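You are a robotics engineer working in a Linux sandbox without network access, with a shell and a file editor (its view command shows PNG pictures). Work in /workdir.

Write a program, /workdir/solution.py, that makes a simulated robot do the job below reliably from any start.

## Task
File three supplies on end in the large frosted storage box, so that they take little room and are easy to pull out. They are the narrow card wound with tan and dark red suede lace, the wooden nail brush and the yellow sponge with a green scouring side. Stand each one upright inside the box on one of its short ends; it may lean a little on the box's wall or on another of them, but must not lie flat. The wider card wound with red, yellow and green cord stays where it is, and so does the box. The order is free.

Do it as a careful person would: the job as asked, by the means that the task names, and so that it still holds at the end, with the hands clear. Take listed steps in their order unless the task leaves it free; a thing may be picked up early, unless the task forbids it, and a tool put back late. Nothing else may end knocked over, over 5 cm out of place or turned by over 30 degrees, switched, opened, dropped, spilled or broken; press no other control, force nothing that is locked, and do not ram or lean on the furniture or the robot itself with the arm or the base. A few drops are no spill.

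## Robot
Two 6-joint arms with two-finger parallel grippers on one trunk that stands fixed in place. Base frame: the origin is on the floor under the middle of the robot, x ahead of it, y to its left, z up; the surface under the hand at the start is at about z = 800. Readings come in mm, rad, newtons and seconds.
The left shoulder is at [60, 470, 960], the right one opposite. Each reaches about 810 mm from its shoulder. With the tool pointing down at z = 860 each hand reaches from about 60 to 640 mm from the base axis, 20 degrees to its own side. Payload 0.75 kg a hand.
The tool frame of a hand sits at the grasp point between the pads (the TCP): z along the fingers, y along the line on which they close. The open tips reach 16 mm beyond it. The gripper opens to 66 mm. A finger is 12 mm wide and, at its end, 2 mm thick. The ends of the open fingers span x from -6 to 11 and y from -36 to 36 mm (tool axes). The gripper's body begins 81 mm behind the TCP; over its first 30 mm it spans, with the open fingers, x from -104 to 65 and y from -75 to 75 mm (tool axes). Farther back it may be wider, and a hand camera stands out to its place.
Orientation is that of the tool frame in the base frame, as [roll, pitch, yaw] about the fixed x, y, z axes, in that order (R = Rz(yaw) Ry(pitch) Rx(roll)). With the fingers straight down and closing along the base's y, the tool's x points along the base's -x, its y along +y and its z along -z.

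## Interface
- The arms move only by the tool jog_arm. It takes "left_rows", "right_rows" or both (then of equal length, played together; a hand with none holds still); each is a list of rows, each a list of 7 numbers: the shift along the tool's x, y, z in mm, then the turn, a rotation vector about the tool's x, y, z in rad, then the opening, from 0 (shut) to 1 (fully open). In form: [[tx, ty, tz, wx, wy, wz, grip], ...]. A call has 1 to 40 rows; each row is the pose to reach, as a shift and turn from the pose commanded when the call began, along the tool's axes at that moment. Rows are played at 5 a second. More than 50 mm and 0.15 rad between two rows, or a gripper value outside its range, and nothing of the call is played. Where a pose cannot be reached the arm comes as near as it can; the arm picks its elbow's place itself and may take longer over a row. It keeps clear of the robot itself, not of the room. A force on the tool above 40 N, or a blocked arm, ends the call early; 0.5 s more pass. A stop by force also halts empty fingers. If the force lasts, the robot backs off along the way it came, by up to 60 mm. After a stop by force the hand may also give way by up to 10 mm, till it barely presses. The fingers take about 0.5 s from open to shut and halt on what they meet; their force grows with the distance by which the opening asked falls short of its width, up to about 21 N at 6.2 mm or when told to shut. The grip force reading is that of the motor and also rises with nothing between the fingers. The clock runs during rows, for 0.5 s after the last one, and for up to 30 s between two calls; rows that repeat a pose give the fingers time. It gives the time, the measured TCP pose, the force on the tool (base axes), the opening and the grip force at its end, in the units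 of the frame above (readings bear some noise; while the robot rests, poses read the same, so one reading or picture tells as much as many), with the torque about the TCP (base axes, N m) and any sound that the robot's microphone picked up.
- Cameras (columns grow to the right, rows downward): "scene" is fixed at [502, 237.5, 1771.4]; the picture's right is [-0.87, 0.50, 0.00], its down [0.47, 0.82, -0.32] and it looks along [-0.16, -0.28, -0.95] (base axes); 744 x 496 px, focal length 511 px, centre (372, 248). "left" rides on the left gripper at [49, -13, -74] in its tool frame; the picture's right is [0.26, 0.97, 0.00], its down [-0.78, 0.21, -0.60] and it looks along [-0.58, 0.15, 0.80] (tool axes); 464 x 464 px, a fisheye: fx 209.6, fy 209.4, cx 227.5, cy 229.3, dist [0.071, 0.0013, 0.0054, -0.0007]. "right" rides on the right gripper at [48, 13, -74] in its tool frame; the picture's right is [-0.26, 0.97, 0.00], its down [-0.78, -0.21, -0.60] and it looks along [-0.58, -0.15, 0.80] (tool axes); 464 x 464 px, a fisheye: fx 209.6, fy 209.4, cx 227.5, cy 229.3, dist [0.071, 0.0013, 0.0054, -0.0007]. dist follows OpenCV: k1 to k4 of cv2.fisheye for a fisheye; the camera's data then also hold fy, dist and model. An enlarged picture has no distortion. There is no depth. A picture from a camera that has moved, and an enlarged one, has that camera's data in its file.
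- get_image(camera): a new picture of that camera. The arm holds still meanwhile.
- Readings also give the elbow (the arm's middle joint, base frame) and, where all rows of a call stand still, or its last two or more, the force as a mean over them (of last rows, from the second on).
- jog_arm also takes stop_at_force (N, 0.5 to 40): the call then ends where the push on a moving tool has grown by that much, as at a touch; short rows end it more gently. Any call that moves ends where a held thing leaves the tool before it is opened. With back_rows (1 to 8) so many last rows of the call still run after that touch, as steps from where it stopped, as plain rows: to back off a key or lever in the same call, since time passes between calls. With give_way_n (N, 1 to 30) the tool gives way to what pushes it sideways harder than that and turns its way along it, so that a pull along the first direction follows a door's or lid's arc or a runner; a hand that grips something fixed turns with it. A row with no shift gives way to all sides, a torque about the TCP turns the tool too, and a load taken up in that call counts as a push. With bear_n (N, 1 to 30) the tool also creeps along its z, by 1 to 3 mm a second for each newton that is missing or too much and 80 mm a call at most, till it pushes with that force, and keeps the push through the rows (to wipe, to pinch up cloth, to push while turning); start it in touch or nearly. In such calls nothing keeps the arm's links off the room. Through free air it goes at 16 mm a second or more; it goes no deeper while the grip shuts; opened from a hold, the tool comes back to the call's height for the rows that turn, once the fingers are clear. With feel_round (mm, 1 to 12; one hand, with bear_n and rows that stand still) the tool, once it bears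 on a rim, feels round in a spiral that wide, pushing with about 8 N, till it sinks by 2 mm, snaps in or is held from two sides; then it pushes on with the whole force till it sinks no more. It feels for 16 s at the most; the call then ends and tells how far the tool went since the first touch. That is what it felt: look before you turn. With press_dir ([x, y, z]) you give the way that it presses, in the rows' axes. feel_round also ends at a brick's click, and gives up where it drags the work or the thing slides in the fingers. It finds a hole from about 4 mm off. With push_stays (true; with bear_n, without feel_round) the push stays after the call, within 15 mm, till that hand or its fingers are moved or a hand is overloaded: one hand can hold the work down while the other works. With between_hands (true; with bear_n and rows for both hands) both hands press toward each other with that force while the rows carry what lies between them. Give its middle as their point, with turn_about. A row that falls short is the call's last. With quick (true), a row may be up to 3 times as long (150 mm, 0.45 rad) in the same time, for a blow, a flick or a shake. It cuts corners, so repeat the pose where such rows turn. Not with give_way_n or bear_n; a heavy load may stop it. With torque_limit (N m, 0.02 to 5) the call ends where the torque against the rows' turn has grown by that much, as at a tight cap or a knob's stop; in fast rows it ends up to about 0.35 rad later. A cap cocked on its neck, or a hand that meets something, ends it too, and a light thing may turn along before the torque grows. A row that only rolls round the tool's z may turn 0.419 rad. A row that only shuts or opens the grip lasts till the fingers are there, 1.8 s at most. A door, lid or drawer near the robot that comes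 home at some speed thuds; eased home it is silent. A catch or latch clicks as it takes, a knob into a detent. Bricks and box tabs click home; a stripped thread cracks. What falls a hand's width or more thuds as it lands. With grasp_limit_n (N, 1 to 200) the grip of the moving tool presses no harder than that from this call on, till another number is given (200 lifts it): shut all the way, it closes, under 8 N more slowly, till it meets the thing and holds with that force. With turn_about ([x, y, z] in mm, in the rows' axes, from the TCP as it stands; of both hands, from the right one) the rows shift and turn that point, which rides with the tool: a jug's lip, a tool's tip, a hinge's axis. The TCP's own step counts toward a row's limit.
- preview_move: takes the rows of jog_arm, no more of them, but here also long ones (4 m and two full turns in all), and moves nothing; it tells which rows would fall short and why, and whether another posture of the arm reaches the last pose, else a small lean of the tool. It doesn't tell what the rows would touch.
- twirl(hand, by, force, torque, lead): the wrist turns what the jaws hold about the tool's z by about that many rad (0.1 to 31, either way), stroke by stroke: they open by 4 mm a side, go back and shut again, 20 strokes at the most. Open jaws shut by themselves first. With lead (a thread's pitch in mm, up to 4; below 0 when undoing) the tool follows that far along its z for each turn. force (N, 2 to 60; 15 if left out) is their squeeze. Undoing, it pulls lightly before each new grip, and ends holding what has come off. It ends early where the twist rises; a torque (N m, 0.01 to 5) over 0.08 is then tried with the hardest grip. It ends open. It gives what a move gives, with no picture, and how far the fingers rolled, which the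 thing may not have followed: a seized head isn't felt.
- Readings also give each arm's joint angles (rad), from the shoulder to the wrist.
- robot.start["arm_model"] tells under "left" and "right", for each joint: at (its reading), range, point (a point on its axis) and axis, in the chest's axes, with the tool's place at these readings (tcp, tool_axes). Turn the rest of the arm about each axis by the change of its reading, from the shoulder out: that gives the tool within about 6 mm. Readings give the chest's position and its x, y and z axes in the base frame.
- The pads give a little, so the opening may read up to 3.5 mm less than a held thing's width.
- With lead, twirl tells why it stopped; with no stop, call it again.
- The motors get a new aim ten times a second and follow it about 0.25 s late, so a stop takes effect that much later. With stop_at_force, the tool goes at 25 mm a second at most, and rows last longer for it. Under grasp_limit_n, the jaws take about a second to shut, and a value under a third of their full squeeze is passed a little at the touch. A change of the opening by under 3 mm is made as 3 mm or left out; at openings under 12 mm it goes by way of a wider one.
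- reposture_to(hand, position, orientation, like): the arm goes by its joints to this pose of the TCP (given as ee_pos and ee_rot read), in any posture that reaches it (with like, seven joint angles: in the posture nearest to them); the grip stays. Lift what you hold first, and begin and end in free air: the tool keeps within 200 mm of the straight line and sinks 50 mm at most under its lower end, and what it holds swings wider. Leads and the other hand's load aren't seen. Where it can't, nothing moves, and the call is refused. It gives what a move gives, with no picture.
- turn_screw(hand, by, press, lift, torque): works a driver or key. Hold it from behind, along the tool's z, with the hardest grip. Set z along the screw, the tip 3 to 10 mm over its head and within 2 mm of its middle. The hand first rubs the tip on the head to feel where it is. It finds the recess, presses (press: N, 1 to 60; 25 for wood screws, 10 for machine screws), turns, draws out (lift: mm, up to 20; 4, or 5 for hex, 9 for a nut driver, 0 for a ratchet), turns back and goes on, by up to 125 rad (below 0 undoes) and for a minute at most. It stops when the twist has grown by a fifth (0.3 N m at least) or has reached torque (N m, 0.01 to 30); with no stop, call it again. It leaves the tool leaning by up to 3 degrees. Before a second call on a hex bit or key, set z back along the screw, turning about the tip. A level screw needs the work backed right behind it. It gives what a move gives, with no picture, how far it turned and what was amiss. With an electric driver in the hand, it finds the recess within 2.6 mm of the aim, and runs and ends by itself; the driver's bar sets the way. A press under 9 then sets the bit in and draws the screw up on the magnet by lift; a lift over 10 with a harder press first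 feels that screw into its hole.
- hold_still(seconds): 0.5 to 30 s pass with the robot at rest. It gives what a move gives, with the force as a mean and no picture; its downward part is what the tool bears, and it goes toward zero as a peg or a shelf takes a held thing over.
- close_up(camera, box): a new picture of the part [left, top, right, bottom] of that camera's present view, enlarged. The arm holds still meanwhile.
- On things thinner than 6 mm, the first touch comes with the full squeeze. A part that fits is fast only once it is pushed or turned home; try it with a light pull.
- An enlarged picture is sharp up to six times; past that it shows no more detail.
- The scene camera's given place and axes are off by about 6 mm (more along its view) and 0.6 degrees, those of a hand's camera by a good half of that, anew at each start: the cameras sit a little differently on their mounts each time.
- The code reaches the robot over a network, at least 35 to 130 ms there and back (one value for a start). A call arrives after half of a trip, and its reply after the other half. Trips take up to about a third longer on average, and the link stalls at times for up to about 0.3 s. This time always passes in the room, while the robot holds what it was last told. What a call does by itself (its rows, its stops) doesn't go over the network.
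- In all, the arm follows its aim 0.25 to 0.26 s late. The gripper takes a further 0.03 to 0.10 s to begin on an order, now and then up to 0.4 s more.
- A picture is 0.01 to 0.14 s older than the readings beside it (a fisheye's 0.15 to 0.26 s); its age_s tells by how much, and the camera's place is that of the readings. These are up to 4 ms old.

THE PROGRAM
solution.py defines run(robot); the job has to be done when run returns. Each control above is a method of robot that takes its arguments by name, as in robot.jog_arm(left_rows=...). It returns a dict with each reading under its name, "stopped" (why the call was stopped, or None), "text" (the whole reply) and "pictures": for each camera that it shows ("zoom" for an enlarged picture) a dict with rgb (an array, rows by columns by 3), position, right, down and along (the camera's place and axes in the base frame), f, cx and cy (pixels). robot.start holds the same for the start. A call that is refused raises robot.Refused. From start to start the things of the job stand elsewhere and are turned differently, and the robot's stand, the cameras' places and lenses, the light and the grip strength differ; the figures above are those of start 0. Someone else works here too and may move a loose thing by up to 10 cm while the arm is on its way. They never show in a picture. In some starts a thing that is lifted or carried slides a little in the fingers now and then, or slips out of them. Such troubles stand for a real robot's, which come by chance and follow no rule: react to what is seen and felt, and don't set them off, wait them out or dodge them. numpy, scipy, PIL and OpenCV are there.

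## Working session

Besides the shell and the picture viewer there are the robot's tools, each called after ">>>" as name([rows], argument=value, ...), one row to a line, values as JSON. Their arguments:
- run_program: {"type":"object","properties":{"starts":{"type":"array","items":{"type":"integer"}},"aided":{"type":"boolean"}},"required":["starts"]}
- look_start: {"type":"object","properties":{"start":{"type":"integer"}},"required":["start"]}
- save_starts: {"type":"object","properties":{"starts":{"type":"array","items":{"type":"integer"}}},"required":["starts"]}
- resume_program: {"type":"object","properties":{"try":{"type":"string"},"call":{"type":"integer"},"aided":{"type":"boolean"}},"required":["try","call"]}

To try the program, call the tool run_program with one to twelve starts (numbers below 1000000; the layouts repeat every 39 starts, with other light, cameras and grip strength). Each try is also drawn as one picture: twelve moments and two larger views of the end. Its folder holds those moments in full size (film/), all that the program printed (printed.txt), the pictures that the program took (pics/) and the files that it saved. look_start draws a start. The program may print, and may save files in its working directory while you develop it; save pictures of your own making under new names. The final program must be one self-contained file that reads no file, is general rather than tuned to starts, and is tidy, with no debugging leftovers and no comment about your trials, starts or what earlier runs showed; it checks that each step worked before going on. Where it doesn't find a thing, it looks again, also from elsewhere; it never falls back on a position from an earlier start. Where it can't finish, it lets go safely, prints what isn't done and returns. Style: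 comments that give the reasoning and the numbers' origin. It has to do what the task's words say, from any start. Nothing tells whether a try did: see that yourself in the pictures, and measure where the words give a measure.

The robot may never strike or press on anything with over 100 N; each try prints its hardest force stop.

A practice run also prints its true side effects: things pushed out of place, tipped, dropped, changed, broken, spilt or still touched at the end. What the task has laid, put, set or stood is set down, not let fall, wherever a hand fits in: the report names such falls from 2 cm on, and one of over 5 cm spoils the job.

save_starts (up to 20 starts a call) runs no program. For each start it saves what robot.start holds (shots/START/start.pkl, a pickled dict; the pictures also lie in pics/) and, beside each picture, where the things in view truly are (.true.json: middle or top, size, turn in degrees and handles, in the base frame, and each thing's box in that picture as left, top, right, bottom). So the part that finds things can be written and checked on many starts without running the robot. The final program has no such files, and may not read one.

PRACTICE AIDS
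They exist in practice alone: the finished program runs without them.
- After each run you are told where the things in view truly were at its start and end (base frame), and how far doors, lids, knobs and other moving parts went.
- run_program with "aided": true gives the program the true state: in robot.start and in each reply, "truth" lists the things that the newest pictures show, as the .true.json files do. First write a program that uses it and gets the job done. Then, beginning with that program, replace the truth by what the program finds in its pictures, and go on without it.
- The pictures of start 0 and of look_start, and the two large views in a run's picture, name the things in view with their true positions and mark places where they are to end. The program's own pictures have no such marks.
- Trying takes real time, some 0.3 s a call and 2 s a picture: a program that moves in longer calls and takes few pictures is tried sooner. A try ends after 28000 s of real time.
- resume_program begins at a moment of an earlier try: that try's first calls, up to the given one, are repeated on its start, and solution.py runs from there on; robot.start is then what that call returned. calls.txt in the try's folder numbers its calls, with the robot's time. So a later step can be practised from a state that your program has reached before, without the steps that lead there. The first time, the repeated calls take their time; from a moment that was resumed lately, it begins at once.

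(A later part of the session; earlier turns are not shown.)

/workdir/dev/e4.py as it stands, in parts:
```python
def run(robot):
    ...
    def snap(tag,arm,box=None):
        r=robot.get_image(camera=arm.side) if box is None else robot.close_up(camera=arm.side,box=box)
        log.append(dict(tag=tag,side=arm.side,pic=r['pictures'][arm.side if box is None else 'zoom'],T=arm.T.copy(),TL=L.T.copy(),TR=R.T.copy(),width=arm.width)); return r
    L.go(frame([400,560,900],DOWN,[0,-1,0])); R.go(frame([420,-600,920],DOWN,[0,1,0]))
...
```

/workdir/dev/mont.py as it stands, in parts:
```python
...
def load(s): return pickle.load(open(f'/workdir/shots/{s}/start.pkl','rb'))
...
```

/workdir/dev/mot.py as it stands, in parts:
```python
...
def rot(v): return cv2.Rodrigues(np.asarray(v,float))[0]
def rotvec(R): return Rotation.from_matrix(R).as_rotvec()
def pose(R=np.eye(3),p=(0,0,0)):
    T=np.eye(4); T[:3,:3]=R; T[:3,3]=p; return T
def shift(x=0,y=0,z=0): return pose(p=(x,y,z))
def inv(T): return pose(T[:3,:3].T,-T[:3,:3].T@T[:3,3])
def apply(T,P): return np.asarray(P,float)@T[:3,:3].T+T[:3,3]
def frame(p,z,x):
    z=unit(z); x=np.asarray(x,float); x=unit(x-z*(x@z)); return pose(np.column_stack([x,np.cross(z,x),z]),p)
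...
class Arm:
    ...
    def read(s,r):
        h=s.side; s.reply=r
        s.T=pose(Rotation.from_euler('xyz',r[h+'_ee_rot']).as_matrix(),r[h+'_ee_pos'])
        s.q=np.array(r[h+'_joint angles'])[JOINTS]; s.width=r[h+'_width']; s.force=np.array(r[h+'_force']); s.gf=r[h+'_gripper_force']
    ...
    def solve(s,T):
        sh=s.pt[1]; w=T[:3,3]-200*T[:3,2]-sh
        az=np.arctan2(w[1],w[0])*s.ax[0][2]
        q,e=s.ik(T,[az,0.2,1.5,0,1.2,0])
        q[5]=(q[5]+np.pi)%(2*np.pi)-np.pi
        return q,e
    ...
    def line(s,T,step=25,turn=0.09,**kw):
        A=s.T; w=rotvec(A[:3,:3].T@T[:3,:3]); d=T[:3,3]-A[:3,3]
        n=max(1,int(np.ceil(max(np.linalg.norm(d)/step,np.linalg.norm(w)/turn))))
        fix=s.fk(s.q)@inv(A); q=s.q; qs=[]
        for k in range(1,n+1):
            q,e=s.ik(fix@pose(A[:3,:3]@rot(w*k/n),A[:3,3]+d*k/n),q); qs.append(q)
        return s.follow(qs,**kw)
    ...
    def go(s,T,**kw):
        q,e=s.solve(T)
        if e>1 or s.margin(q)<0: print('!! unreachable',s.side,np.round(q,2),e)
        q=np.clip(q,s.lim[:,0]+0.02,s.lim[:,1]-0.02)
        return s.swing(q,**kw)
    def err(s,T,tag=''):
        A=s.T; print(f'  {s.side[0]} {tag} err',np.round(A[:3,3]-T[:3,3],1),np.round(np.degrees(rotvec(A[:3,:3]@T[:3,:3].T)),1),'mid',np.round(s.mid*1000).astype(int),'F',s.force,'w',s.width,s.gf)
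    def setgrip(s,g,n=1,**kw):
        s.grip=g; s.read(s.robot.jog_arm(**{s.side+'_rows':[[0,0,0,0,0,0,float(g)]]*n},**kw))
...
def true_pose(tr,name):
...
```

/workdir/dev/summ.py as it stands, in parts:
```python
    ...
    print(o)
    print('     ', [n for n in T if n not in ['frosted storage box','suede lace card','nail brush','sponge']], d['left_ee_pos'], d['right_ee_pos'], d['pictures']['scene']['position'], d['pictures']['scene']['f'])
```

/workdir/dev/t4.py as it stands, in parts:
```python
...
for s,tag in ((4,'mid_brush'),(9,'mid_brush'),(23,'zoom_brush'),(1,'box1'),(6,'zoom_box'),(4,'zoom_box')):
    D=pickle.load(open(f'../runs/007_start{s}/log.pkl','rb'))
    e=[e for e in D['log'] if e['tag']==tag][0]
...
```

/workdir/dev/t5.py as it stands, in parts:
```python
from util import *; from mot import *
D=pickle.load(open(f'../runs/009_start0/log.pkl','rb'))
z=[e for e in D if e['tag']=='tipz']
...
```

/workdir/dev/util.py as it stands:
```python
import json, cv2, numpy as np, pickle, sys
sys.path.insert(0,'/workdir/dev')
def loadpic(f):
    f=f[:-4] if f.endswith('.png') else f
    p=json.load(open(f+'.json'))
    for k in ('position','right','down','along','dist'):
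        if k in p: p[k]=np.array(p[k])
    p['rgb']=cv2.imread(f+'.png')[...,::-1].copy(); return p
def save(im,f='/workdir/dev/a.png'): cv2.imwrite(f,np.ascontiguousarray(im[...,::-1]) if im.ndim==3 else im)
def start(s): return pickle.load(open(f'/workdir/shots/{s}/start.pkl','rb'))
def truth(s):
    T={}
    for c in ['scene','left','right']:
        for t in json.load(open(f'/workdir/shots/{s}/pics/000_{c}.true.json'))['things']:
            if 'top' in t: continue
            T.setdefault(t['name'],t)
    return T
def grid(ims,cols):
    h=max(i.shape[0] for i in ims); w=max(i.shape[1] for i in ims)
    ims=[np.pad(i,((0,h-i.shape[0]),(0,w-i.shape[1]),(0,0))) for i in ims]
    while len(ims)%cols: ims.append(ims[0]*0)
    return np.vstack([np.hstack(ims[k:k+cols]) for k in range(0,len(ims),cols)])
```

View /workdir/dev/a.png

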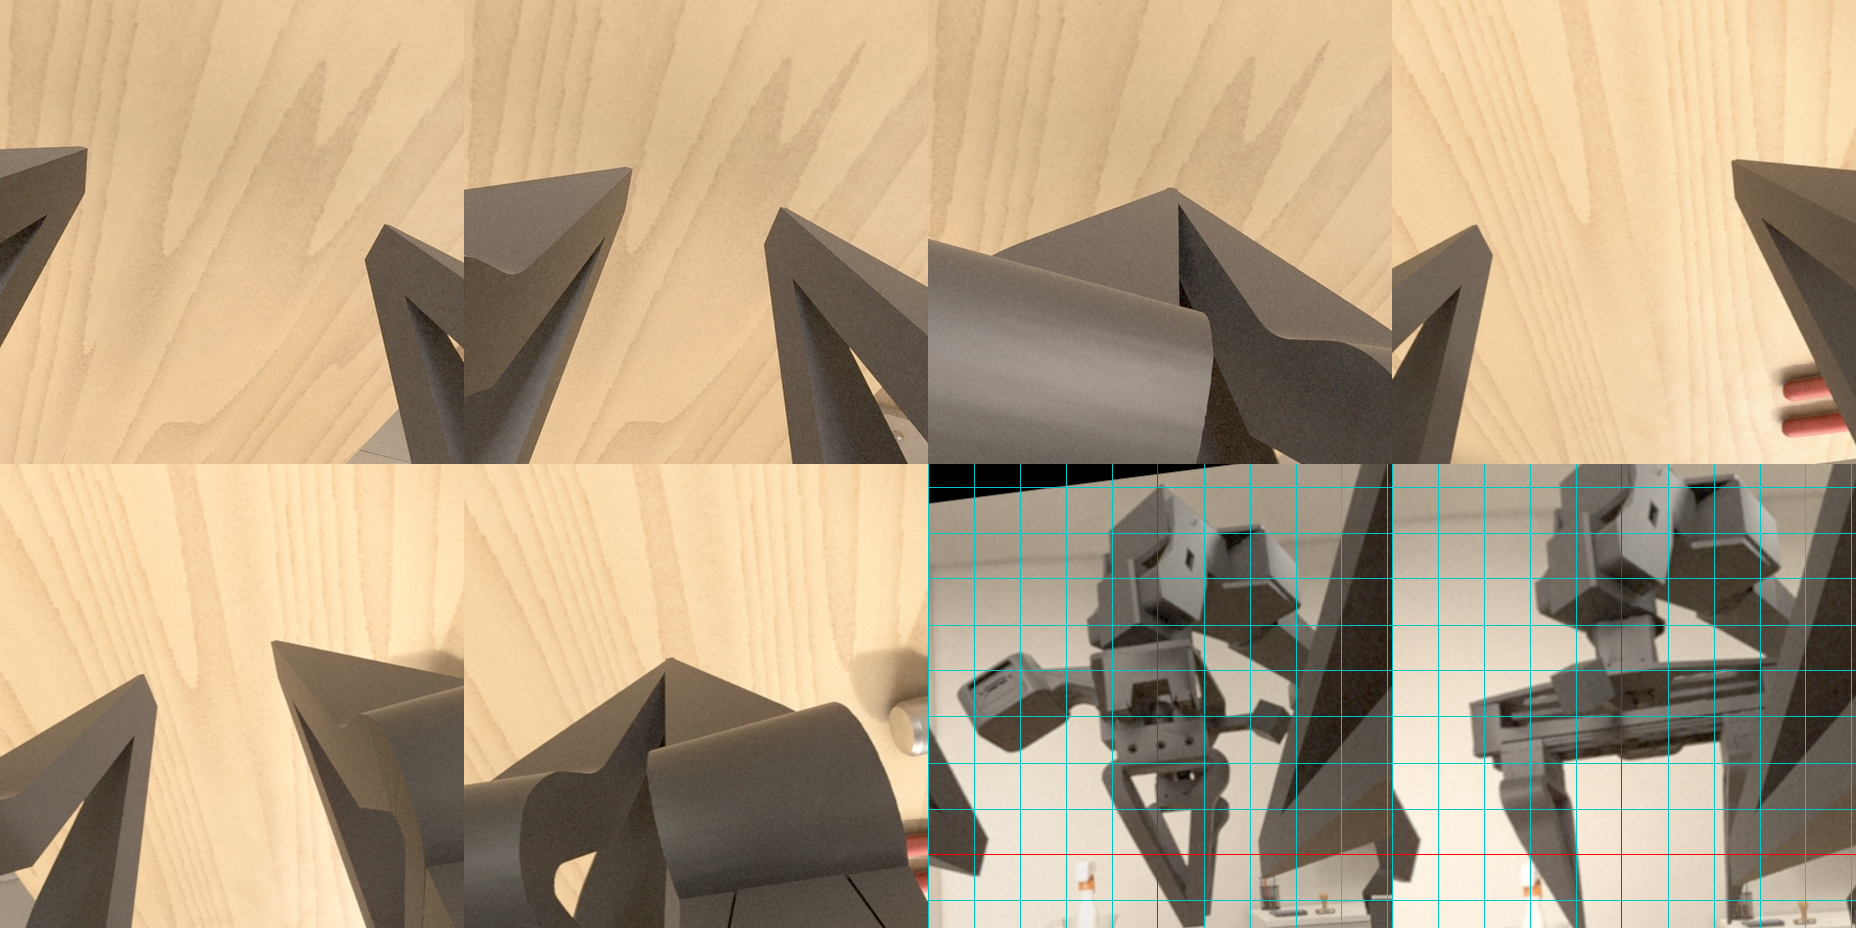

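```bash
cd /workdir/dev; cat > vis.py <<'E'
class View:
    """A picture with its camera's pose C (columns right, down, along)."""
    def __init__(s,pic,C=None):
        s.rgb=pic['rgb']; s.pic=pic; s.h,s.w=s.rgb.shape[:2]
        s.C=frame(pic['position'],pic['along'],pic['right']) if C is None else C
        s.f=pic['f']; s.fish=pic.get('model')=='fisheye'
        s.log=np.log(cv2.GaussianBlur(s.rgb.astype(np.float32),(0,0),0.7)+6)
        s.seen=np.ones((s.h,s.w),np.uint8)
        if s.fish:
            u,v=np.meshgrid(np.arange(s.w)-pic['cx'],np.arange(s.h)-pic['cy']); s.seen[np.hypot(u,v)>240]=0
    def project(s,P):
        d=apply(inv(s.C),P); x,y,z=d[...,0],d[...,1],d[...,2]; p=s.pic
        if s.fish:
            r=np.hypot(x,y)+1e-9; t=np.arctan2(r,z); k=p['dist']; t2=t*t
            m=t*(1+t2*(k[0]+t2*(k[1]+t2*(k[2]+t2*k[3]))))/r
        else: m=1/np.maximum(z,1e-3)
        return np.stack([p['cx']+s.f*m*x,p['cy']+p.get('fy',s.f)*m*y],-1)
    def field(s,w): return s.log@np.array(w,np.float32)
    def hide(s,parts,T,grow=3):
        m=np.zeros_like(s.seen)
        for V in parts:
            cv2.fillPoly(m,[np.round(s.project(rim_of(s,apply(T,V),3))).astype(np.int32)],1)
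        s.seen[cv2.dilate(m,np.ones((2*grow+1,)*2,np.uint8))>0]=0
def sample(img,uv):
    uv=np.asarray(uv,np.float32); m=uv.reshape(-1,uv.shape[-2],2) if uv.ndim>2 else uv[None]
    return cv2.remap(img,m,None,cv2.INTER_LINEAR if img.dtype!=np.uint8 or img.ndim==3 else cv2.INTER_NEAREST).reshape(uv.shape[:-1]+img.shape[2:])
def flat(view,V,toward):
    d=apply(inv(frame(view.C[:3,3],toward-view.C[:3,3],view.C[:3,0]+0.01*view.C[:3,1])),V)
    return (1000*d[:,:2]/np.maximum(d[:,2:],1)).astype(np.float32)
def along(loop,step,closed=True):
    Q=np.vstack([loop,loop[:1]]) if closed else loop; c=np.r_[0,np.cumsum(np.linalg.norm(np.diff(Q,axis=0),axis=1))]
    t=(np.arange(max(3,int(c[-1]/step)))+0.5); t*=c[-1]/len(t)
    at=lambda t:np.column_stack([np.interp(t,c,Q[:,k]) for k in range(3)])
    return at(t),at(t+0.2)-at(t-0.2)
def hull_of(view,V): return V[cv2.convexHull(flat(view,V,V.mean(0)),returnPoints=False)[:,0]]
def rim_of(view,V,step):
    H=hull_of(view,V); out=[]
    for a,b in zip(H,np.roll(H,-1,0)):
        n=max(1,int(np.linalg.norm(b-a)/step)); out+=[a+(b-a)*k/n for k in range(n)]
    return np.array(out)
def silhouette(view,parts,T,step=2.5):
    """points (model frame) and tangents of the outline of the union of convex parts"""
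    W=[apply(T,V) for V in parts]; Ps=[];Ds=[];Is=[]
    for i,V in enumerate(W):
        P,D=along(hull_of(view,V),step); keep=np.ones(len(P),bool)
        for j,U in enumerate(W):
            if j!=i:
                c=U.mean(0); H=cv2.convexHull(flat(view,U,c))[:,0]; p=flat(view,P,c); e=np.roll(H,-1,0)-H
                keep&=~((e[:,0]*(p[:,None,1]-H[:,1])-e[:,1]*(p[:,None,0]-H[:,0]))>0).all(1)
        Ps.append(P[keep]); Ds.append(D[keep]); Is.append(np.full(keep.sum(),i))
    return np.vstack(Ps),np.vstack(Ds),np.concatenate(Is)
def normals(view,P,D):
    uv=view.project(P); t=view.project(P+D)-uv; t/=np.linalg.norm(t,axis=1,keepdims=True)+1e-9
    return uv,np.column_stack([t[:,1],-t[:,0]])
def rrect(l,w,r,z,n=5):
    a=np.linspace(0,np.pi/2,n)
    return np.array([[sx*(l/2-r)+r*np.cos(b+k*np.pi/2),sy*(w/2-r)+r*np.sin(b+k*np.pi/2),z] for k,(sx,sy) in enumerate(((1,1),(-1,1),(-1,-1),(1,-1))) for b in a])
E
cat > t6.py <<'E'
from util import *; from mot import *
exec(open('vis.py').read())
from scipy.optimize import least_squares
from scipy.ndimage import map_coordinates
D=pickle.load(open(f'../runs/009_start0/log.pkl','rb'))
def wedge(p,w,sg):
    x0,x1,t0,x2,x3,t1,g,gt=p
    return np.array([[x,sg*(w+y),z] for xs,ys,z in (((x0,x1),(gt,t0),16),((x2,x3),(g,t1),-14)) for x in xs for y in ys])
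def mount(side):
    s=1 if side=='left' else -1
    return frame([48.5,-s*12.9,-73.9],[-0.5768,s*0.1528,0.8025],[s*0.2560,0.9667,0])
items=[]
def add(pic,side,width,key):
    v=View(pic,mount(side)); lum=v.log.mean(2); z=v.f/210
    c=v.project(np.array([[2,-width/2-1,10.],[2,width/2+1,10.]])).astype(int); 
    lo=[];hi=[]
    for u,w in c:
        r=int(15*z); patch=lum[max(0,w-r):w+r,max(0,u-r):u+r]; lo.append(np.percentile(patch,8)); hi.append(np.percentile(patch,50))
    if min(np.subtract(hi,lo))<0.5: return
    lin=np.exp(lum); th=(np.exp(np.mean(lo))+np.exp(np.mean(hi)))/2
    m=cv2.resize(lin,None,fx=3,fy=3,interpolation=cv2.INTER_CUBIC)<th
    sd=(cv2.distanceTransform((~m).astype(np.uint8),2,5)-cv2.distanceTransform(m.astype(np.uint8),2,5))/3/z
    items.append((v,cv2.GaussianBlur(sd,(0,0),1.5),width,key))
for e in D:
    if e['tag']=='tipz' and e['width']>10: add(e['pic'],e['side'],e['width'],(0,e['side']))
for s in (0,4,1,6,9,23):
    for e in pickle.load(open(f'../runs/007_start{s}/log.pkl','rb'))['log']:
        if e['tag'] in ('mid_sponge','mid_card'): add(e['pic'],'left',e['width'],(s,'left'))
d=start(0); p=d['pictures']['left']; T=pose(Rotation.from_euler('xyz',d['left_ee_rot']).as_matrix(),d['left_ee_pos']); print((inv(T)@View(p).C).round(4))
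keys=sorted({i[3] for i in items}); print(len(items),keys)
def res(x):
    r=[]
    for v,sd,w,key in items:
        k=keys.index(key); dx=x[8+6*k:14+6*k]; v.C=mount(key[1]).copy(); v.C[:3,3]+=dx[:3]; v.C[:3,:3]=rot(dx[3:])@v.C[:3,:3]
        for sg in (-1,1):
            V=wedge(x[:8],w/2,sg)
            E=[(V[3],V[7],8),(V[0],V[4],8),(V[0],V[2],3),(V[2],V[3],1)] # outer +x, inner -x, tip, thickness
            P=np.array([a+(b-a)*(j+.5)/n*(0.6 if n==8 else 1) for a,b,n in E for j in range(n)])
            uv=v.project(P)*3+1; ok=(uv>3).all(1)&(uv<1388).all(1)
            r+=list(map_coordinates(sd,uv[:,::-1].T,order=1,mode='nearest')*ok)
    return np.r_[r,(x[8:].reshape(-1,6)/[2,2,2,.004,.004,.004]).ravel()*0.5,(x[6]-0.5)*0.5]
x=np.r_[[-2,8,2,-10,15,10,0.5,0],np.zeros(6*len(keys))]
for sc in (5,1,0.4):
    f=least_squares(res,x,loss='cauchy',f_scale=sc,x_scale=np.r_[np.ones(8),np.tile([1,1,1,.01,.01,.01],len(keys))],diff_step=None,max_nfev=25); x=f.x; print(x[:8].round(2),np.median(abs(f.fun)))
for k,d in zip(keys,x[8:].reshape(-1,6)): print(k,d[:3].round(1),np.degrees(d[3:]).round(2))
E
python3 t6.py
```

```text
[[ 2.55800e-01 -7.75300e-01 -5.77500e-01  4.85932e+01]
 [ 9.66700e-01  2.04700e-01  1.53300e-01 -1.29633e+01]
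 [-6.00000e-04 -5.97500e-01  8.01900e-01 -7.38436e+01]
 [ 0.00000e+00  0.00000e+00  0.00000e+00  1.00000e+00]]
0 []
[ -2.    8.    2.  -10.   15.   10.    0.5   0. ] 0.0
[ -2.    8.    2.  -10.   15.   10.    0.5   0. ] 0.0
[ -2.    8.    2.  -10.   15.   10.    0.5   0. ] 0.0
```

```bash
cd /workdir/dev; sed -i 's/np.percentile(patch,50)/np.percentile(patch,85)/; s/np.percentile(patch,8))/np.percentile(patch,12))/' t6.py; python3 t6.py
```

```text
[[ 2.55800e-01 -7.75300e-01 -5.77500e-01  4.85932e+01]
 [ 9.66700e-01  2.04700e-01  1.53300e-01 -1.29633e+01]
 [-6.00000e-04 -5.97500e-01  8.01900e-01 -7.38436e+01]
 [ 0.00000e+00  0.00000e+00  0.00000e+00  1.00000e+00]]
18 [(0, 'left'), (0, 'right'), (1, 'left'), (4, 'left'), (6, 'left'), (9, 'left'), (23, 'left')]
[-1.8   7.2   1.05 -9.18 14.13 12.06  0.65 -0.39] 0.4552537500858307
[-1.64  7.85  1.1  -9.55 14.5  11.75  1.1  -0.29] 0.30944475531578064
[-1.69  7.96  1.05 -9.64 14.59 11.82  1.3  -0.26] 0.2843894362449646
(0, 'left') [-6.4 -0.   7. ] [ 0.29  0.04 -0.31]
(0, 'right') [-0.8  0.7 -3.7] [-1.06  0.26 -0.21]
(1, 'left') [ 0.9  0.1 -7.3] [ 0.21  1.3  -0.16]
(4, 'left') [ 0.5 -0.3 -2.7] [1.81 0.99 0.83]
(6, 'left') [-1.3  0.7 -0.9] [-0.76 -0.01 -0.52]
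(9, 'left') [ 0.7 -0.7 -3.8] [0.68 0.84 0.29]
(23, 'left') [-1.   0.6  0.6] [ 0.26  1.38 -0.39]
```

```bash
cd /workdir/dev; cat >> vis.py <<'E'
DARK=(-1/3,-1/3,-1/3); LIGHT=(1/3,1/3,1/3); GREEN=(-1,2,-1); ORANGE=(1,0,-1); PALE=(-1,0,1)
class Cue:
    """outline points P with tangents D; the field w is higher inside (step) or on the line (ridge, mm wide)"""
    def __init__(s,P,D,w,full,ridge=0,weight=1.): s.P,s.D,s.w,s.full,s.ridge,s.weight=P,D,w,full,ridge,weight
def loop_cue(view,T,loop,w,full,step=2.5,closed=True,**kw):
    V=apply(T,loop); P,D=along(V,step,closed)
    if closed and np.cross(V-V.mean(0),np.roll(V,-1,0)-V.mean(0)).sum(0)@(V.mean(0)-view.C[:3,3])<0: D=-D
    return Cue(P,D,w,full,**kw)
def respond(view,cues,reach):
    out=[]
    for c in cues:
        if not len(c.P): continue
        uv,n=normals(view,c.P,c.D); ok=sample(view.seen,uv)>0
        if not ok.any(): continue
        uv,n,P=uv[ok],n[ok],c.P[ok]; t=n[:,::-1]*[1,-1]
        s=np.arange(-reach,reach+1.)
        at=uv[:,None]+s[:,None]*n[:,None]; F=view.field(c.w)
        def prof(d): 
            p=at+np.reshape(d,(-1,1,1))*n[:,None]
            return sum(sample(F,p+k*t[:,None]) for k in (-1.5,0,1.5))/3
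        if c.ridge:
            d=np.maximum(2,1+0.8*c.ridge*view.f/np.linalg.norm(P-view.C[:3,3],axis=1))
            m=(prof(0*d)*2+prof(d/3)+prof(-d/3))/4; a,b=m-prof(d),m-prof(-d); r=np.minimum((a+b)/2,2*np.minimum(a,b))
        else: r=(prof(-1)+prof(-2)-prof(1)-prof(2))/2
        r=r*(sample(view.seen,at)>0)/c.full
        out.append((P,uv,n,r,np.full(len(P),c.weight)))
    return [np.concatenate(x) for x in zip(*out)] if out else None
def fit(view,model,T,move,turn,reach=8,slide=0,axes=None):
    """pose near T whose outline lies on the picture's edges. move (mm) and turn (deg): prior spread along axes."""
    A=np.eye(3) if axes is None else axes; T0=T; sig=np.r_[np.ones(3)*move,np.radians(np.ones(3)*turn)]
    def placed(x): return pose(rot(A@(x[3:]*sig[3:]))@T0[:3,:3],T0[:3,3]+A@(x[:3]*sig[:3]))
    x=np.zeros(6); info=np.eye(6)
    for k,spread in enumerate(([0] if slide else [])+[reach,reach/1.6,reach/2.6,2,1.2,1]):
        T=placed(x); L=int(slide*1.5) if spread==0 else int(2.5*spread+2)
        got=respond(view,model(view,T),L)
        if got is None or len(got[0])<8: return T0,0.,0
        P,uv,n,r,wt=got; Pm=apply(inv(T),P)
        if spread==0:
            soft=cv2.GaussianBlur(cv2.dilate(np.tanh(np.maximum(r,0)).astype(np.float32),np.ones((1,5))),(9,1),2)
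            g=np.arange(-slide,slide+1,2.); S=np.stack(np.meshgrid(g,g),-1).reshape(-1,2)
            sc=(soft[np.arange(len(n)),np.clip(np.round(S@n.T).astype(int)+L,0,2*L)]*wt).sum(1)*(1-0.1*(S**2).sum(1)/slide**2)
            want=n@S[sc.argmax()]
        else:
            mid=r[:,1:-1]; peak=(mid>r[:,:-2])&(mid>=r[:,2:])&(mid>0.15)
            s=np.arange(-L+1,L)+0.5*(r[:,:-2]-r[:,2:])/np.minimum(r[:,:-2]+r[:,2:]-2*mid,-1e-6)*peak
            strength=np.tanh(mid)**2*peak
        off=lambda x:((view.project(apply(placed(x),Pm))-uv)*n).sum(1)
        for _ in range(4):
            e=off(x); Jm=np.column_stack([(off(x+0.01*d)-e)/0.01 for d in np.eye(6)])
            if spread==0: w=wt/len(wt)*4
            else:
                p=strength*np.exp(-0.5*((s-e[:,None])/spread)**2); tot=p.sum(1)
                want=(p*s).sum(1)/(tot+1e-9); w=wt*tot/(tot+0.15)/max(spread,1.)**2*min(1,60/len(wt))
            info=Jm.T@(w[:,None]*Jm)+np.eye(6)
            x=x+np.linalg.solve(info,Jm.T@(w*(want-e))-x)
    near=(np.sqrt(strength)*(np.abs(s-off(x)[:,None])<1.6)).max(1)
    return placed(x),float((near*wt).sum()/wt.sum()),len(wt)
def draw(view,model,T,im=None,k=2,col=(255,0,255)):
    im=cv2.resize(view.rgb,None,fx=k,fy=k,interpolation=cv2.INTER_CUBIC) if im is None else im
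    for c in model(view,T):
        if len(c.P):
            uv=view.project(c.P)
            for (u,v),ok in zip(uv,sample(view.seen,uv)): cv2.circle(im,(int(round((u+.5)*k-.5)),int(round((v+.5)*k-.5))),1,col if ok else (0,255,255),-1)
    return im
E
cat > models.py <<'E'
def mount(side):
    s=1 if side=='left' else -1
    return frame([48.5,-s*12.9,-73.9],[-0.5772,s*0.1530,0.8022],[s*0.2558,0.9667,0])
WEDGE=[-1.7,8.0,1.05,-9.6,14.6,11.8,1.3,-0.26]
def wedge(w,sg,p=None):
    x0,x1,t0,x2,x3,t1,g,gt=WEDGE if p is None else p
    return np.array([[x,sg*(w/2+y),z] for xs,ys,z in (((x0,x1),(gt,t0),16),((x2,x3),(g,t1),-14)) for x in xs for y in ys])
def finger_parts(w):
    out=[]
    for sg in (-1,1):
        V=wedge(w,sg)
        back=np.array([[x,sg*(w/2+y),z] for xs,ys,z in (((-22,27),(2,22),-48),((-22,27),(2,24),-62)) for x in xs for y in ys])
        out+=[V,np.vstack([V[4:],back])]
    return out
def tips(w,p=None):
    def model(view,T):
        P,D,_=silhouette(view,[wedge(w,-1,p),wedge(w,1,p)],T,0.8); k=apply(inv(T),P)[:,2]>-6
        return [Cue(P[k],D[k],DARK,0.4)]
    return model
SPONGE=[np.vstack([rrect(93-2*i,64-2*i,8-i,z) for z,i in ((-16,2),(-14,0),(14,0),(16,2))])]
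def sponge(view,T):
    P,D,_=silhouette(view,SPONGE,T); return [Cue(P,D,GREEN,0.15)]
BRUSH=[np.vstack([rrect(95-2*i,36-2*i,12-i,z) for z,i in ((-1,1),(0,0),(13.5,0),(17,3.5))])]
def brush(view,T):
    P,D,_=silhouette(view,BRUSH,T); return [Cue(P,D,ORANGE,0.07)]
PLATE=np.array([[56.3,25.5],[53.5,28.9],[10,28.8],[-47,29.5],[-50.8,26],[-56.4,-25],[-54,-28.3],[1.5,-27.3],[39,-25.8],[44.5,-23.5],[47.8,-17.5]])
CARD=[np.array([[x,y,z] for x,y in PLATE for z in (-1,1)]),
      np.array([[x+0.1*y,y,z] for x,k in ((3,0.7),(-12,1),(-32,1),(-45,0.55)) for y,z in ((-29.5,-4*k),(-29.5,6*k),(-18,13*k),(18,13*k),(29.5,6*k),(29.5,-4*k),(18,-10*k),(-18,-10*k))])]
LABEL=np.array([[37,14.5,1],[11,14.5,1],[8,-15.5,1],[32,-15.5,1]])
def card(view,T):
    P,D,i=silhouette(view,CARD,T)
    return [Cue(P[i==0],D[i==0],DARK,0.4),Cue(P[i==1],D[i==1],DARK,0.4,weight=0.25),loop_cue(view,T,LABEL,LIGHT,0.4,weight=0.3)]
RIM=rrect(323,168,18,104); FLOOR=rrect(301,145,8,3)
def box(view,T):
    return [loop_cue(view,T,RIM,PALE,0.05,5,ridge=5),loop_cue(view,T,FLOOR,PALE,0.04,5,ridge=2.5,weight=0.7)]
MODEL=dict(sponge=sponge,brush=brush,card=card,box=box); MID=dict(sponge=16,brush=17,card=10,box=0)
E
cat > t7.py <<'E'
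from util import *; from mot import *
exec(open('vis.py').read()); exec(open('models.py').read())
import time
ims=[]
for s in (0,4,1,6,9,23):
    D=pickle.load(open(f'../runs/007_start{s}/log.pkl','rb')); O=D['O']; M={}
    for e in D['log']:
        if e['tag'] in ('mid_sponge','low_sponge','mid_card','box0','box1'):
            side='right' if 'box' in e['tag'] else 'left'
            v=View(e['pic'],mount(side)); T,sc,n=fit(v,tips(e['width']),np.eye(4),3.5,0.4,reach=4,slide=16)
            C=inv(T)@mount(side); print(s,e['tag'],(C[:3,3]-mount(side)[:3,3]).round(1),np.degrees(rotvec(T[:3,:3])).round(1),round(sc,2),end=' | ')
            if sc>M.get(side,(0,))[0]: M[side]=(sc,C)
    print()
    for e in D['log']:
        t=e['tag']; n=t.split('_')[-1] if 'box' not in t else 'box'
        if t=='scene' or 'high' in t: continue
        T0=O[n]@shift(z=MID[n]); t0=time.time()
        if 'zoom' in t: v=View(e['pic']); T,sc,k=fit(v,MODEL[n],T0,8,[1,1,3],reach=6,slide=40)
        else:
            side='right' if n=='box' else 'left'
            v=View(e['pic'],e['T']@M[side][1]); v.hide(finger_parts(e['width']),e['T'])
            T,sc,k=fit(v,MODEL[n],T0,8,4,reach=6,slide=24)
        print(f'   {t:12s}',(T[:3,3]-T0[:3,3]).round(1),np.degrees(rotvec(T[:3,:3]@T0[:3,:3].T)).round(1),round(sc,2),k,round(time.time()-t0,2))
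        if s in (0,9) and t in ('low_card','low_sponge','low_brush','box1'): ims.append(draw(v,MODEL[n],T)[:640,200:760])
save(grid(ims,4))
E
python3 t7.py
```

```text
0 mid_card [-6.4  0.1  7.5] [-0.2 -0.1  0.3] 0.98 | 0 mid_sponge [-6.6  0.2  7.3] [-0.3 -0.2  0.2] 0.87 | 0 low_sponge [-6.5  0.2  7.4] [-0.2 -0.2  0.2] 0.84 | 0 box0 [ 0.3  2.7 -4.8] [ 0.2  0.  -0. ] 0.95 | 0 box1 [-0.1  3.  -4.5] [ 0.2 -0.1 -0.3] 0.95 | 
   zoom_card    [  1.3  -6.  -11. ] [0.4 0.3 0. ] 0.69 177 0.1
   zoom_brush   [ -0.9  -7.8 -21.1] [ 0.3 -0.   0.9] 0.89 107 0.05
   zoom_sponge  [ 0.1 -7.3 -1.7] [ 0.1 -0.9  0.2] 0.92 142 0.06
   zoom_box     [-0.3 11.9 22.2] [ 1.2  3.  -0.2] 0.73 365 0.12
   mid_card     [ 5.8  1.7 -2.5] [-0.6 -3.8 -4.7] 0.82 175 0.09
   low_card     [ 4.4 -0.7 -1.7] [-1.4 -3.1 -5.1] 0.79 174 0.09
   mid_brush    [ 3.9  8.3 -6.5] [ 4.6 -1.  -5.8] 0.79 96 0.05
   low_brush    [ 1.9  5.6 -4.4] [ 4.5  1.1 -5.5] 0.79 96 0.05
   mid_sponge   [ 3.4  4.9 -1.1] [ 3.1 -2.7 -6. ] 1.0 119 0.06
   low_sponge   [ 2.   2.2 -0.5] [ 2.8 -2.2 -6.3] 1.0 119 0.05
   box0         [ 4.2 -7.8 15.6] [-11.8   1.1  -5.8] 0.59 324 0.09
   box1         [ -2.7 -20.5 -23.4] [-3.1 -0.7 -6.1] 0.5 299 0.09
   box2         [  2.  -12.   17.8] [-12.1   0.5  -6.7] 0.6 273 0.09
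4 mid_card [ 1.8 -3.4 -1.4] [-0.2 -0.  -0.1] 0.89 | 4 mid_sponge [ 1.8 -3.4 -1.4] [-0.2  0.  -0.1] 0.82 | 4 low_sponge [ 1.9 -3.4 -1.4] [-0.1  0.1 -0.1] 0.85 | 4 box0 [-5.6  0.   3.6] [ 0.2  0.1 -0. ] 0.93 | 4 box1 [-5.8  0.1  3.8] [ 0.2 -0.1 -0.2] 0.92 | 
   zoom_card    [-9.6 -9.5  5.3] [ 1.  -2.6  0.3] 0.6 175 0.1
   zoom_brush   [ -2.4  -5.1 -13.1] [-0.1 -0.6 -0.2] 0.75 107 0.06
   zoom_sponge  [-13.1 -12.5  12. ] [-0.8 -0.3  0.1] 0.9 142 0.06
   zoom_box     [-20.    0.1  23.3] [2.2 0.4 0.5] 0.53 365 0.12
   mid_card     [ 0.2  2.7 -6.1] [ 1.4 -0.2  0.2] 0.71 174 0.08
   low_card     [ 1.   2.6 -4.6] [ 0.8 -1.5 -0.1] 0.69 174 0.08
   mid_brush    [ -0.9   7.5 -10.3] [ 0.3 -8.   0.1] 0.8 107 0.05
   low_brush    [-0.6  9.1 -9. ] [ 2.5 -0.9 -1.3] 0.76 107 0.05
   mid_sponge   [-0.4  1.6 -1.9] [-3.1  0.2  0.4] 1.0 142 0.05
   low_sponge   [ 0.9  2.4 -2. ] [-1.6 -0.4  0.4] 0.99 142 0.06
   box0         [-1.3  4.8 13. ] [-3.4  4.9 -2.4] 0.45 325 0.09
   box1         [ 6.9 -7.7 21.5] [-7.  -1.2 -3.5] 0.42 288 0.09
   box2         [-4.1  4.9 15.7] [-5.   5.6 -3.5] 0.45 281 0.08
1 mid_card [ 2.4 -0.3 -6.6] [-0.2 -0.2  0.4] 0.77 | 1 mid_sponge [ 2.6 -0.1 -6.6] [-0.2 -0.1  0.3] 0.97 | 1 low_sponge [ 2.6 -0.1 -6.7] [-0.2 -0.1  0.3] 0.97 | 1 box0 [-5.2 -2.8  6.8] [ 0.3 -0.  -0.3] 0.95 | 1 box1 [-5.4 -2.7  6.9] [ 0.2 -0.2 -0.3] 0.95 | 
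   zoom_card    [ -2.4 -15.4   8.2] [-0.2  1.6 -0.6] 0.71 177 0.09
   zoom_brush   [ -2.9 -15.6   6.9] [-0.6 -0.4 -0.6] 0.93 107 0.05
   zoom_sponge  [ -1.3 -21.1  14.2] [-0.5  0.3 -0.3] 0.93 142 0.06
   zoom_box     [ 5.9 -8.8 37.9] [ 1.1 -0.1 -0.3] 0.59 365 0.11
   mid_card     [ 0.5 -2.5 -3. ] [-0.7  0.8  1.4] 0.76 175 0.08
   low_card     [-0.4 -2.8 -2.6] [-0.4  1.3  1.2] 0.77 174 0.08
   mid_brush    [ 1.2 -0.5 -1.8] [ 9.9 -0.4  2.1] 0.84 107 0.05
   low_brush    [ 0.9 -2.8  1.8] [3.1 1.1 0.7] 0.81 107 0.05
   mid_sponge   [ 2.5  0.2 -2.2] [-0.  -2.5  0.9] 1.0 142 0.04
   low_sponge   [ 1.5  0.1 -1.2] [ 0.3 -2.3  0.9] 1.0 142 0.05
   box0         [-12.7  12.7   9. ] [10.1  0.6  0.5] 0.49 320 0.09
   box1         [-0.   5.  11.3] [-2.1 -1.8  1.3] 0.53 287 0.08
   box2         [-6.6 14.6  8.7] [ 3.1 -2.4  1.6] 0.51 285 0.08
6 mid_card [-1.5  2.2 -1.2] [-0.1 -0.2  0.2] 0.97 | 6 mid_sponge [-1.4  2.4 -1.3] [-0.1 -0.1  0.1] 0.95 | 6 low_sponge [-1.3  2.5 -1.3] [-0.2 -0.1  0.1] 0.96 | 6 box0 [-0.5 -3.6 -0.3] [ 0.3 -0.  -0.4] 0.97 | 6 box1 [-0.7 -3.4 -0.1] [ 0.2 -0.1 -0.4] 0.97 | 
   zoom_card    [-3.7 -9.7  2.5] [ 0.  -0.1 -0.9] 0.64 177 0.08
   zoom_brush   [-3.8 -7.4 -4.6] [ 1.9 -0.2  0.3] 0.92 107 0.05
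   zoom_sponge  [ -2.9 -14.2  12.8] [ 0.7 -0.7 -0.4] 0.9 142 0.05
   zoom_box     [-14.5 -15.5   1. ] [ 0.2  2.5 -0. ] 0.64 365 0.1
   mid_card     [-0.5 -2.3 -1.3] [-0.9  2.7 -2. ] 0.79 174 0.08
   low_card     [-0.9 -2.1 -1.6] [-0.3  2.8 -2.2] 0.77 174 0.07
   mid_brush    [ 0.9 -1.4 -0.3] [ 5.1 -0.8 -1.9] 0.9 107 0.05
   low_brush    [-5.1 -5.7 10.3] [-1.3 -0.3  3.6] 0.24 96 0.05
   mid_sponge   [ 1.  -2.  -0.6] [-2.3 -0.3 -2.5] 1.0 119 0.05
   low_sponge   [ 0.6 -1.8 -0.2] [-1.6 -0.5 -2.4] 1.0 119 0.05
   box0         [ 0.9 -1.5 10.2] [-2.8  2.  -2.2] 0.55 328 0.09
   box1         [ 5.5 -6.2  4.8] [ 0.   3.1 -2.9] 0.41 303 0.08
   box2         [-3.3 -1.8 11. ] [-3.5  2.7 -2.3] 0.55 284 0.08
9 mid_card [ 1.7 -1.9 -2.9] [-0.  -0.1 -0.1] 0.98 | 9 mid_sponge [ 1.5 -2.3 -3.9] [-0.1 -0.3  0.1] 0.86 | 9 low_sponge [ 1.6 -2.6 -3.7] [ 0.  -0.2  0.2] 0.81 | 9 box0 [-6.7 -1.   3.4] [ 0.1  0.2 -0.1] 0.94 | 9 box1 [-7.  -0.9  3.6] [ 0.1 -0.1 -0.2] 0.89 | 
   zoom_card    [-8.2 -8.1 11.3] [ 0.4  0.5 -0.2] 0.53 178 0.08
   zoom_brush   [-7.8 -7.6 -1.6] [ 1.2  2.2 -0.1] 0.91 107 0.05
   zoom_sponge  [ -7.4 -16.9  24.5] [ 0.1 -0.9 -0.5] 0.86 142 0.05
   zoom_box     [-16.7  -9.2  21.5] [-2.4  2.9 -0.2] 0.57 365 0.1
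   mid_card     [-7.9  4.  -5.1] [-1.7  0.5  2.9] 0.69 175 0.08
   low_card     [-4.2  5.3 -4.7] [-3.   0.8  3.6] 0.66 174 0.08
   mid_brush    [-3.5 -4.3 -2.8] [-9.6 -0.2  4.2] 0.86 107 0.05
   low_brush    [-3.4  0.8 -3. ] [-7.4  0.2  4.5] 0.83 110 0.05
   mid_sponge   [-6.7 -1.2 -4.8] [-0.6  3.   2. ] 0.97 142 0.05
   low_sponge   [-4.8  2.5 -3. ] [-3.3  2.6  2.9] 0.87 142 0.05
   box0         [ 7.  11.8 12.1] [-2.   1.7  2.8] 0.54 315 0.08
   box1         [ 9.8 -8.7  6.1] [-3.8 -3.6  2.2] 0.48 288 0.08
   box2         [ 8.8  7.2 11.9] [ 0.8 -4.3  2.5] 0.49 285 0.08
23 mid_card [0.7 0.6 2. ] [-0.2 -0.1  0.4] 0.91 | 23 mid_sponge [0.7 0.8 1.8] [-0.2 -0.1  0.2] 0.9 | 23 low_sponge [0.7 0.8 1.6] [-0.2 -0.1  0.2] 0.92 | 23 box0 [-0.3  1.   0.2] [ 0.2 -0.1 -0.1] 0.97 | 23 box1 [-0.5  1.1  0.3] [ 0.2 -0.2 -0.3] 0.95 | 
   zoom_card    [ -3.8  17.4 -12.8] [-0.6  0.3  0.5] 0.5 177 0.08
   zoom_brush   [-3.6 12.4 -9.4] [0. 1. 0.] 0.48 107 0.05
   zoom_sponge  [ 0.7 10.  20.1] [-0.1  0.6 -0.2] 0.88 142 0.06
   zoom_box     [ 5.8 16.7 22.8] [-2.2 -1.2 -0.1] 0.59 365 0.11
   mid_card     [-3.4  3.7 -1.9] [-1.9 -0.9  2.7] 0.79 174 0.07
   low_card     [-1.6  3.9 -1.7] [-2.7  0.6  2.6] 0.74 173 0.07
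   mid_brush    [-3.7  6.9  3.1] [-10.1  -1.1   2.9] 0.73 107 0.05
   low_brush    [-3.2  5.2 -0.2] [0.7 4.7 2.8] 0.65 107 0.05
   mid_sponge   [-2.  -0.6 -0.3] [-1.8 -1.3  2.3] 1.0 142 0.05
   low_sponge   [-1.2  1.4 -0.5] [-0.6 -0.4  2.6] 0.98 142 0.05
   box0         [11.3  2.2 10.8] [-2.9 -0.7  1. ] 0.62 328 0.08
   box1         [20.3 -9.5  5. ] [-3.9 -6.7  0.9] 0.69 303 0.08
   box2         [ 4.2  3.7 14. ] [-4.2 -0.1  0.7] 0.61 289 0.08
```

View /workdir/dev/a.png

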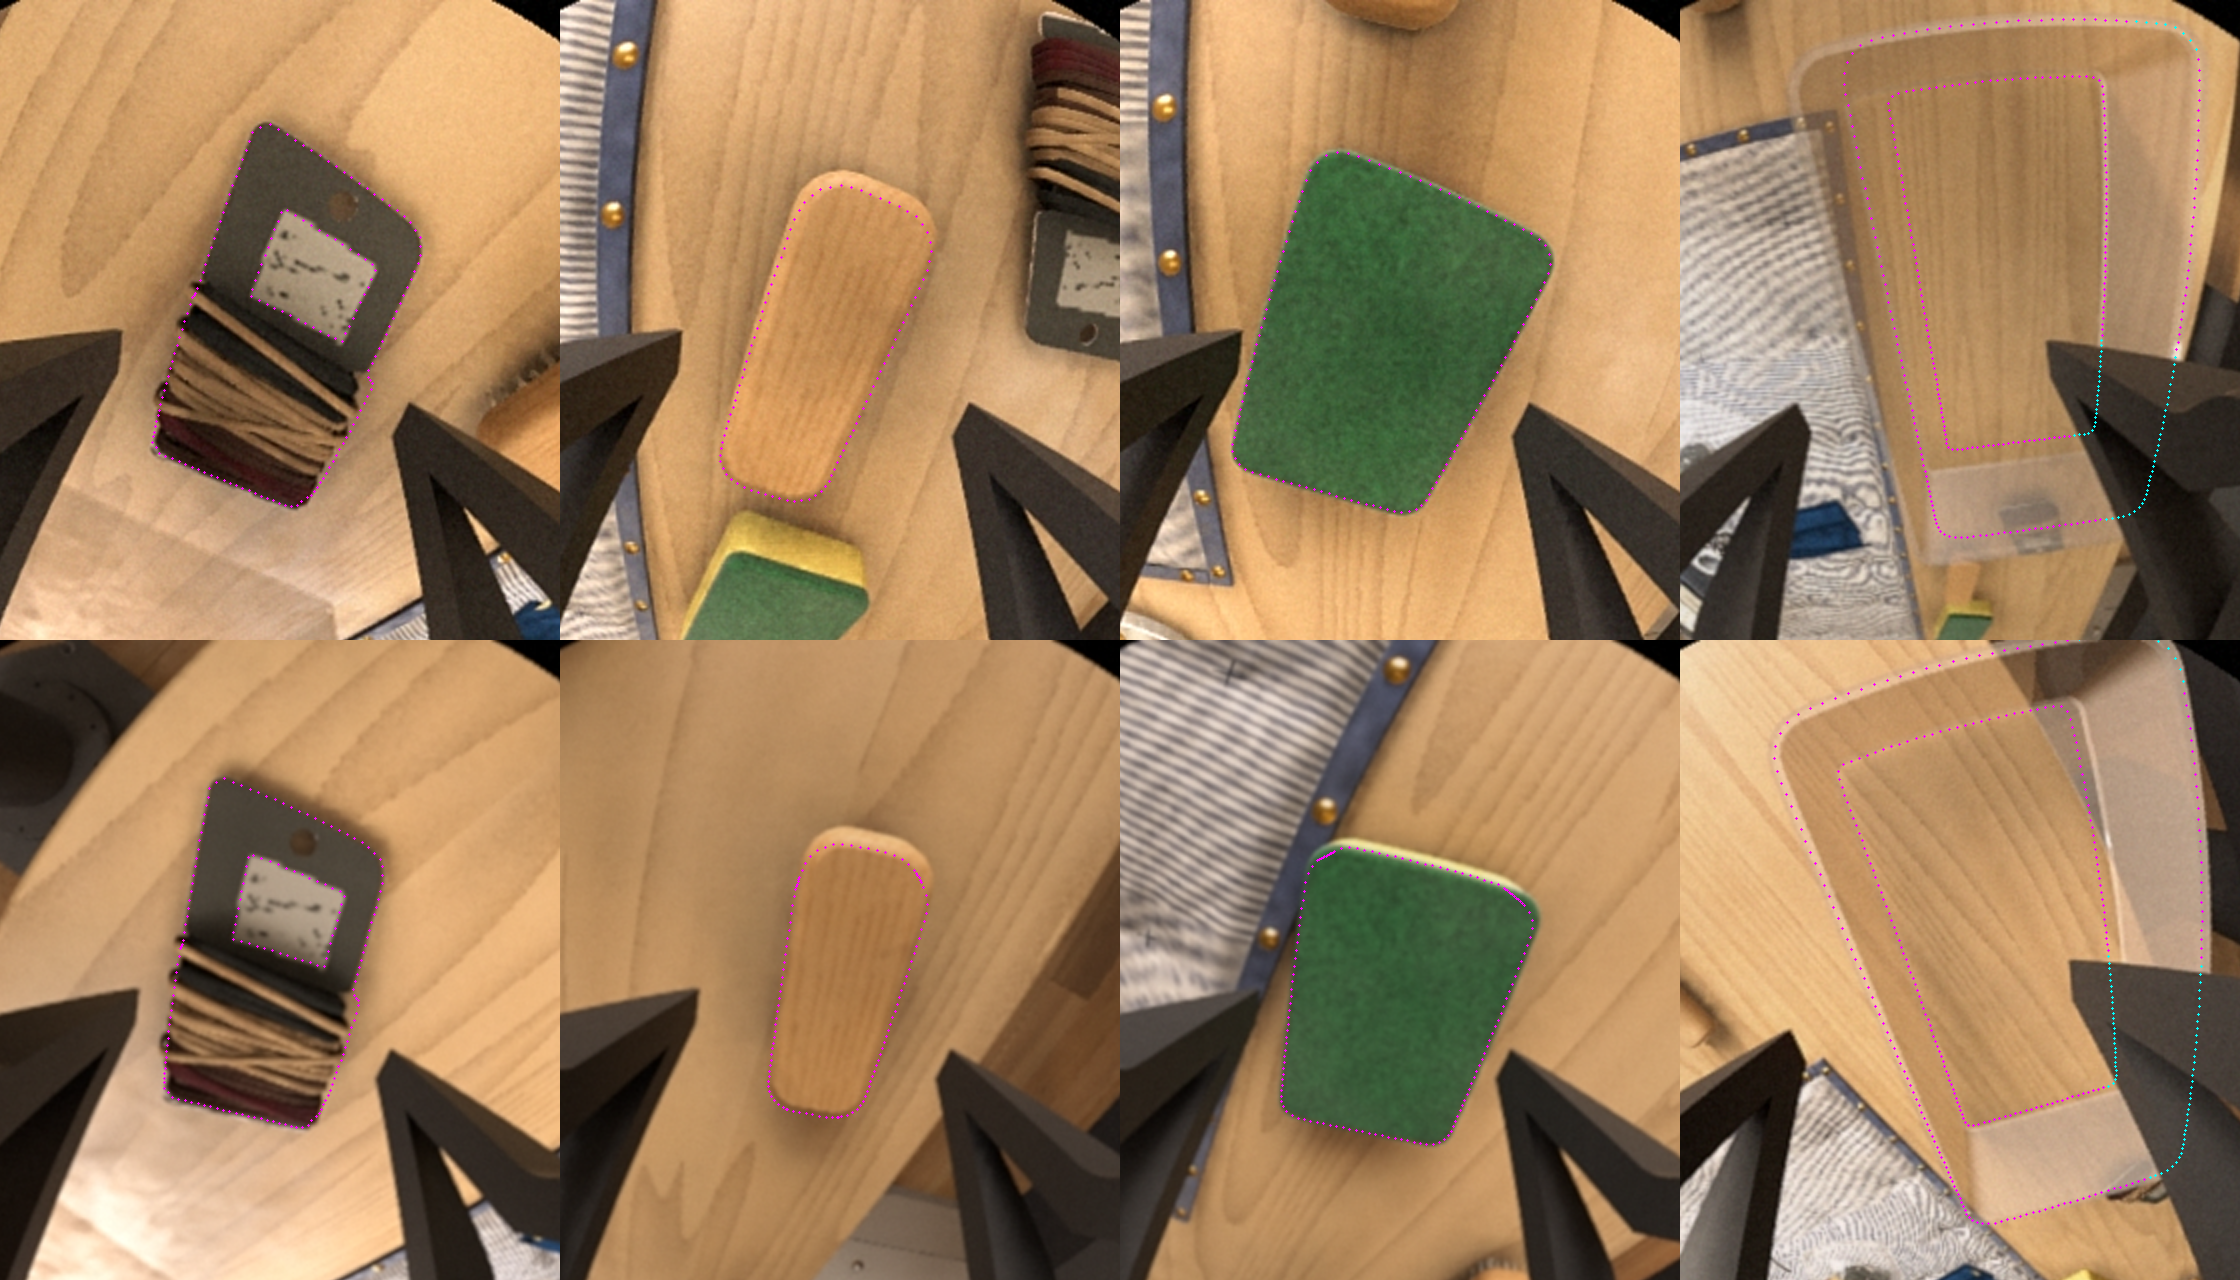

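```bash
cd /workdir/dev; cat > exp.py <<'E'
LOG=[]
def snap(arm,tag,box=None):
    r=arm.robot.get_image(camera=arm.side) if box is None else arm.robot.close_up(camera=arm.side,box=box)
    pic=r['pictures'][arm.side if box is None else 'zoom']
    LOG.append(dict(tag=tag,side=arm.side,pic=pic,T=arm.T.copy(),width=arm.width,mount=getattr(arm,'mount',None),truth=r.get('truth')))
    pickle.dump(LOG[-1],open(f'v{len(LOG):03d}_{tag}.pkl','wb'))
    return pic
def look(arm,tag,box=None):
    v=View(snap(arm,tag,box),arm.T@arm.mount); v.hide(finger_parts(arm.width),arm.T); return v
def calibrate(arm):
    v=View(snap(arm,'cal'),mount(arm.side)); T,sc,n=fit(v,tips(arm.width),np.eye(4),3.5,0.3,reach=4,slide=16)
    arm.mount=inv(T)@mount(arm.side); print('cal',arm.side,(arm.mount[:3,3]-mount(arm.side)[:3,3]).round(1),round(sc,2))
def show(tag,T): print('  ',tag,T[:3,3].round(1),np.degrees(rotvec(T[:3,:3])).round(1))
def tr(arm,name):
    key={'card':'suede lace card','brush':'nail brush','sponge':'sponge','box':'frosted storage box'}[name]
    t=[t for t in arm.reply.get('truth',[]) if t['name']==key and 'centre' in t]
    print('   truth',{k:v for k,v in t[0].items() if k not in('box','name')} if t else None)
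TOP=dict(sponge=16,brush=17,card=6)
def pick(L,name,O,gx,gz,limit=200):
    G=frame([gx,0,gz],DOWN,[1,0,0]); up=TOP[name]+16-gz
    if name!='card' and abs(L.solve(O@pose(rot([0,0,np.pi]))@G)[0][5]-1.5)<abs(L.solve(O@G)[0][5]-1.5): O=O@pose(rot([0,0,np.pi]))
    L.go(shift(z=130)@O@G); L.line(shift(z=up+50)@O@G)
    if not hasattr(L,'mount'): calibrate(L)
    O,sc,_=fit(look(L,'mid_'+name),MODEL[name],O,8,4,reach=6,slide=24)
    for k in range(5):
        A=O@shift(z=up+6)@G
        if k: L.line(shift(z=12)@A)
        else: L.line(shift(z=20)@A)
        L.line(A,step=6,hold=1); L.err(A)
        O,sc,_=fit(look(L,'low_'+name),MODEL[name],O,4,1.5,reach=4,slide=12); E=inv(O@G)@L.T; show(f'tool in grasp {sc:.2f}',E)
        if abs((E@[0,0,16,1])[1])<0.8 and abs(rotvec(E[:3,:3])[2])<0.04: break
    T=pose(L.T[:3,:3],L.T[:3,3]+O[:3,2]*E[2,3])
    L.line(T,step=5,hold=1,stop_at_force=8); L.err(T,'down')
    O2,sc,_=fit(look(L,'down_'+name),MODEL[name],O,3,2,reach=4); show(f'moved {sc:.2f}',inv(O)@O2)
    L.setgrip(0,4,grasp_limit_n=limit); L.err(T,'shut')
    T=shift(z=60)@L.T; L.line(T,step=12); L.err(T,'lift')
    H=inv(T)@shift(z=60)@O2
    O3,sc,_=fit(look(L,'held_'+name),MODEL[name],L.T@H,4,4,reach=4); H=inv(L.T)@O3; show(f'held {sc:.2f}',G@H); tr(L,name)
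    return H
def park(a):
    sg=1 if a.side=='left' else -1
    T=a.T.copy(); T[2,3]=max(T[2,3],1040); a.line(T); a.go(frame([290,sg*640,1060],DOWN,[-0.8,-sg*0.6,0]))
E
cat > e5.py <<'E'
def run(robot):
    import sys; sys.stdout=open('out.txt','w',buffering=1)
    L,R=Arm(robot,'left'),Arm(robot,'right'); park(R)
    for name,gx,gz in (('sponge',-8,5),('brush',-15,12),('card',-18,9),('card',12,9)):
        print(name,gx)
        O=true_pose(robot.start['truth'],name)@shift(z=MID[name])
        H=pick(L,name,O,gx,gz)
        T=shift(z=-60)@L.T; L.line(T,step=10,stop_at_force=6); L.err(T,'back'); L.setgrip(1,2); tr(L,name); L.line(shift(z=100)@L.T)
E
cat mot.py vis.py models.py exp.py e5.py > ../solution.py
```

```text
(no output)
```

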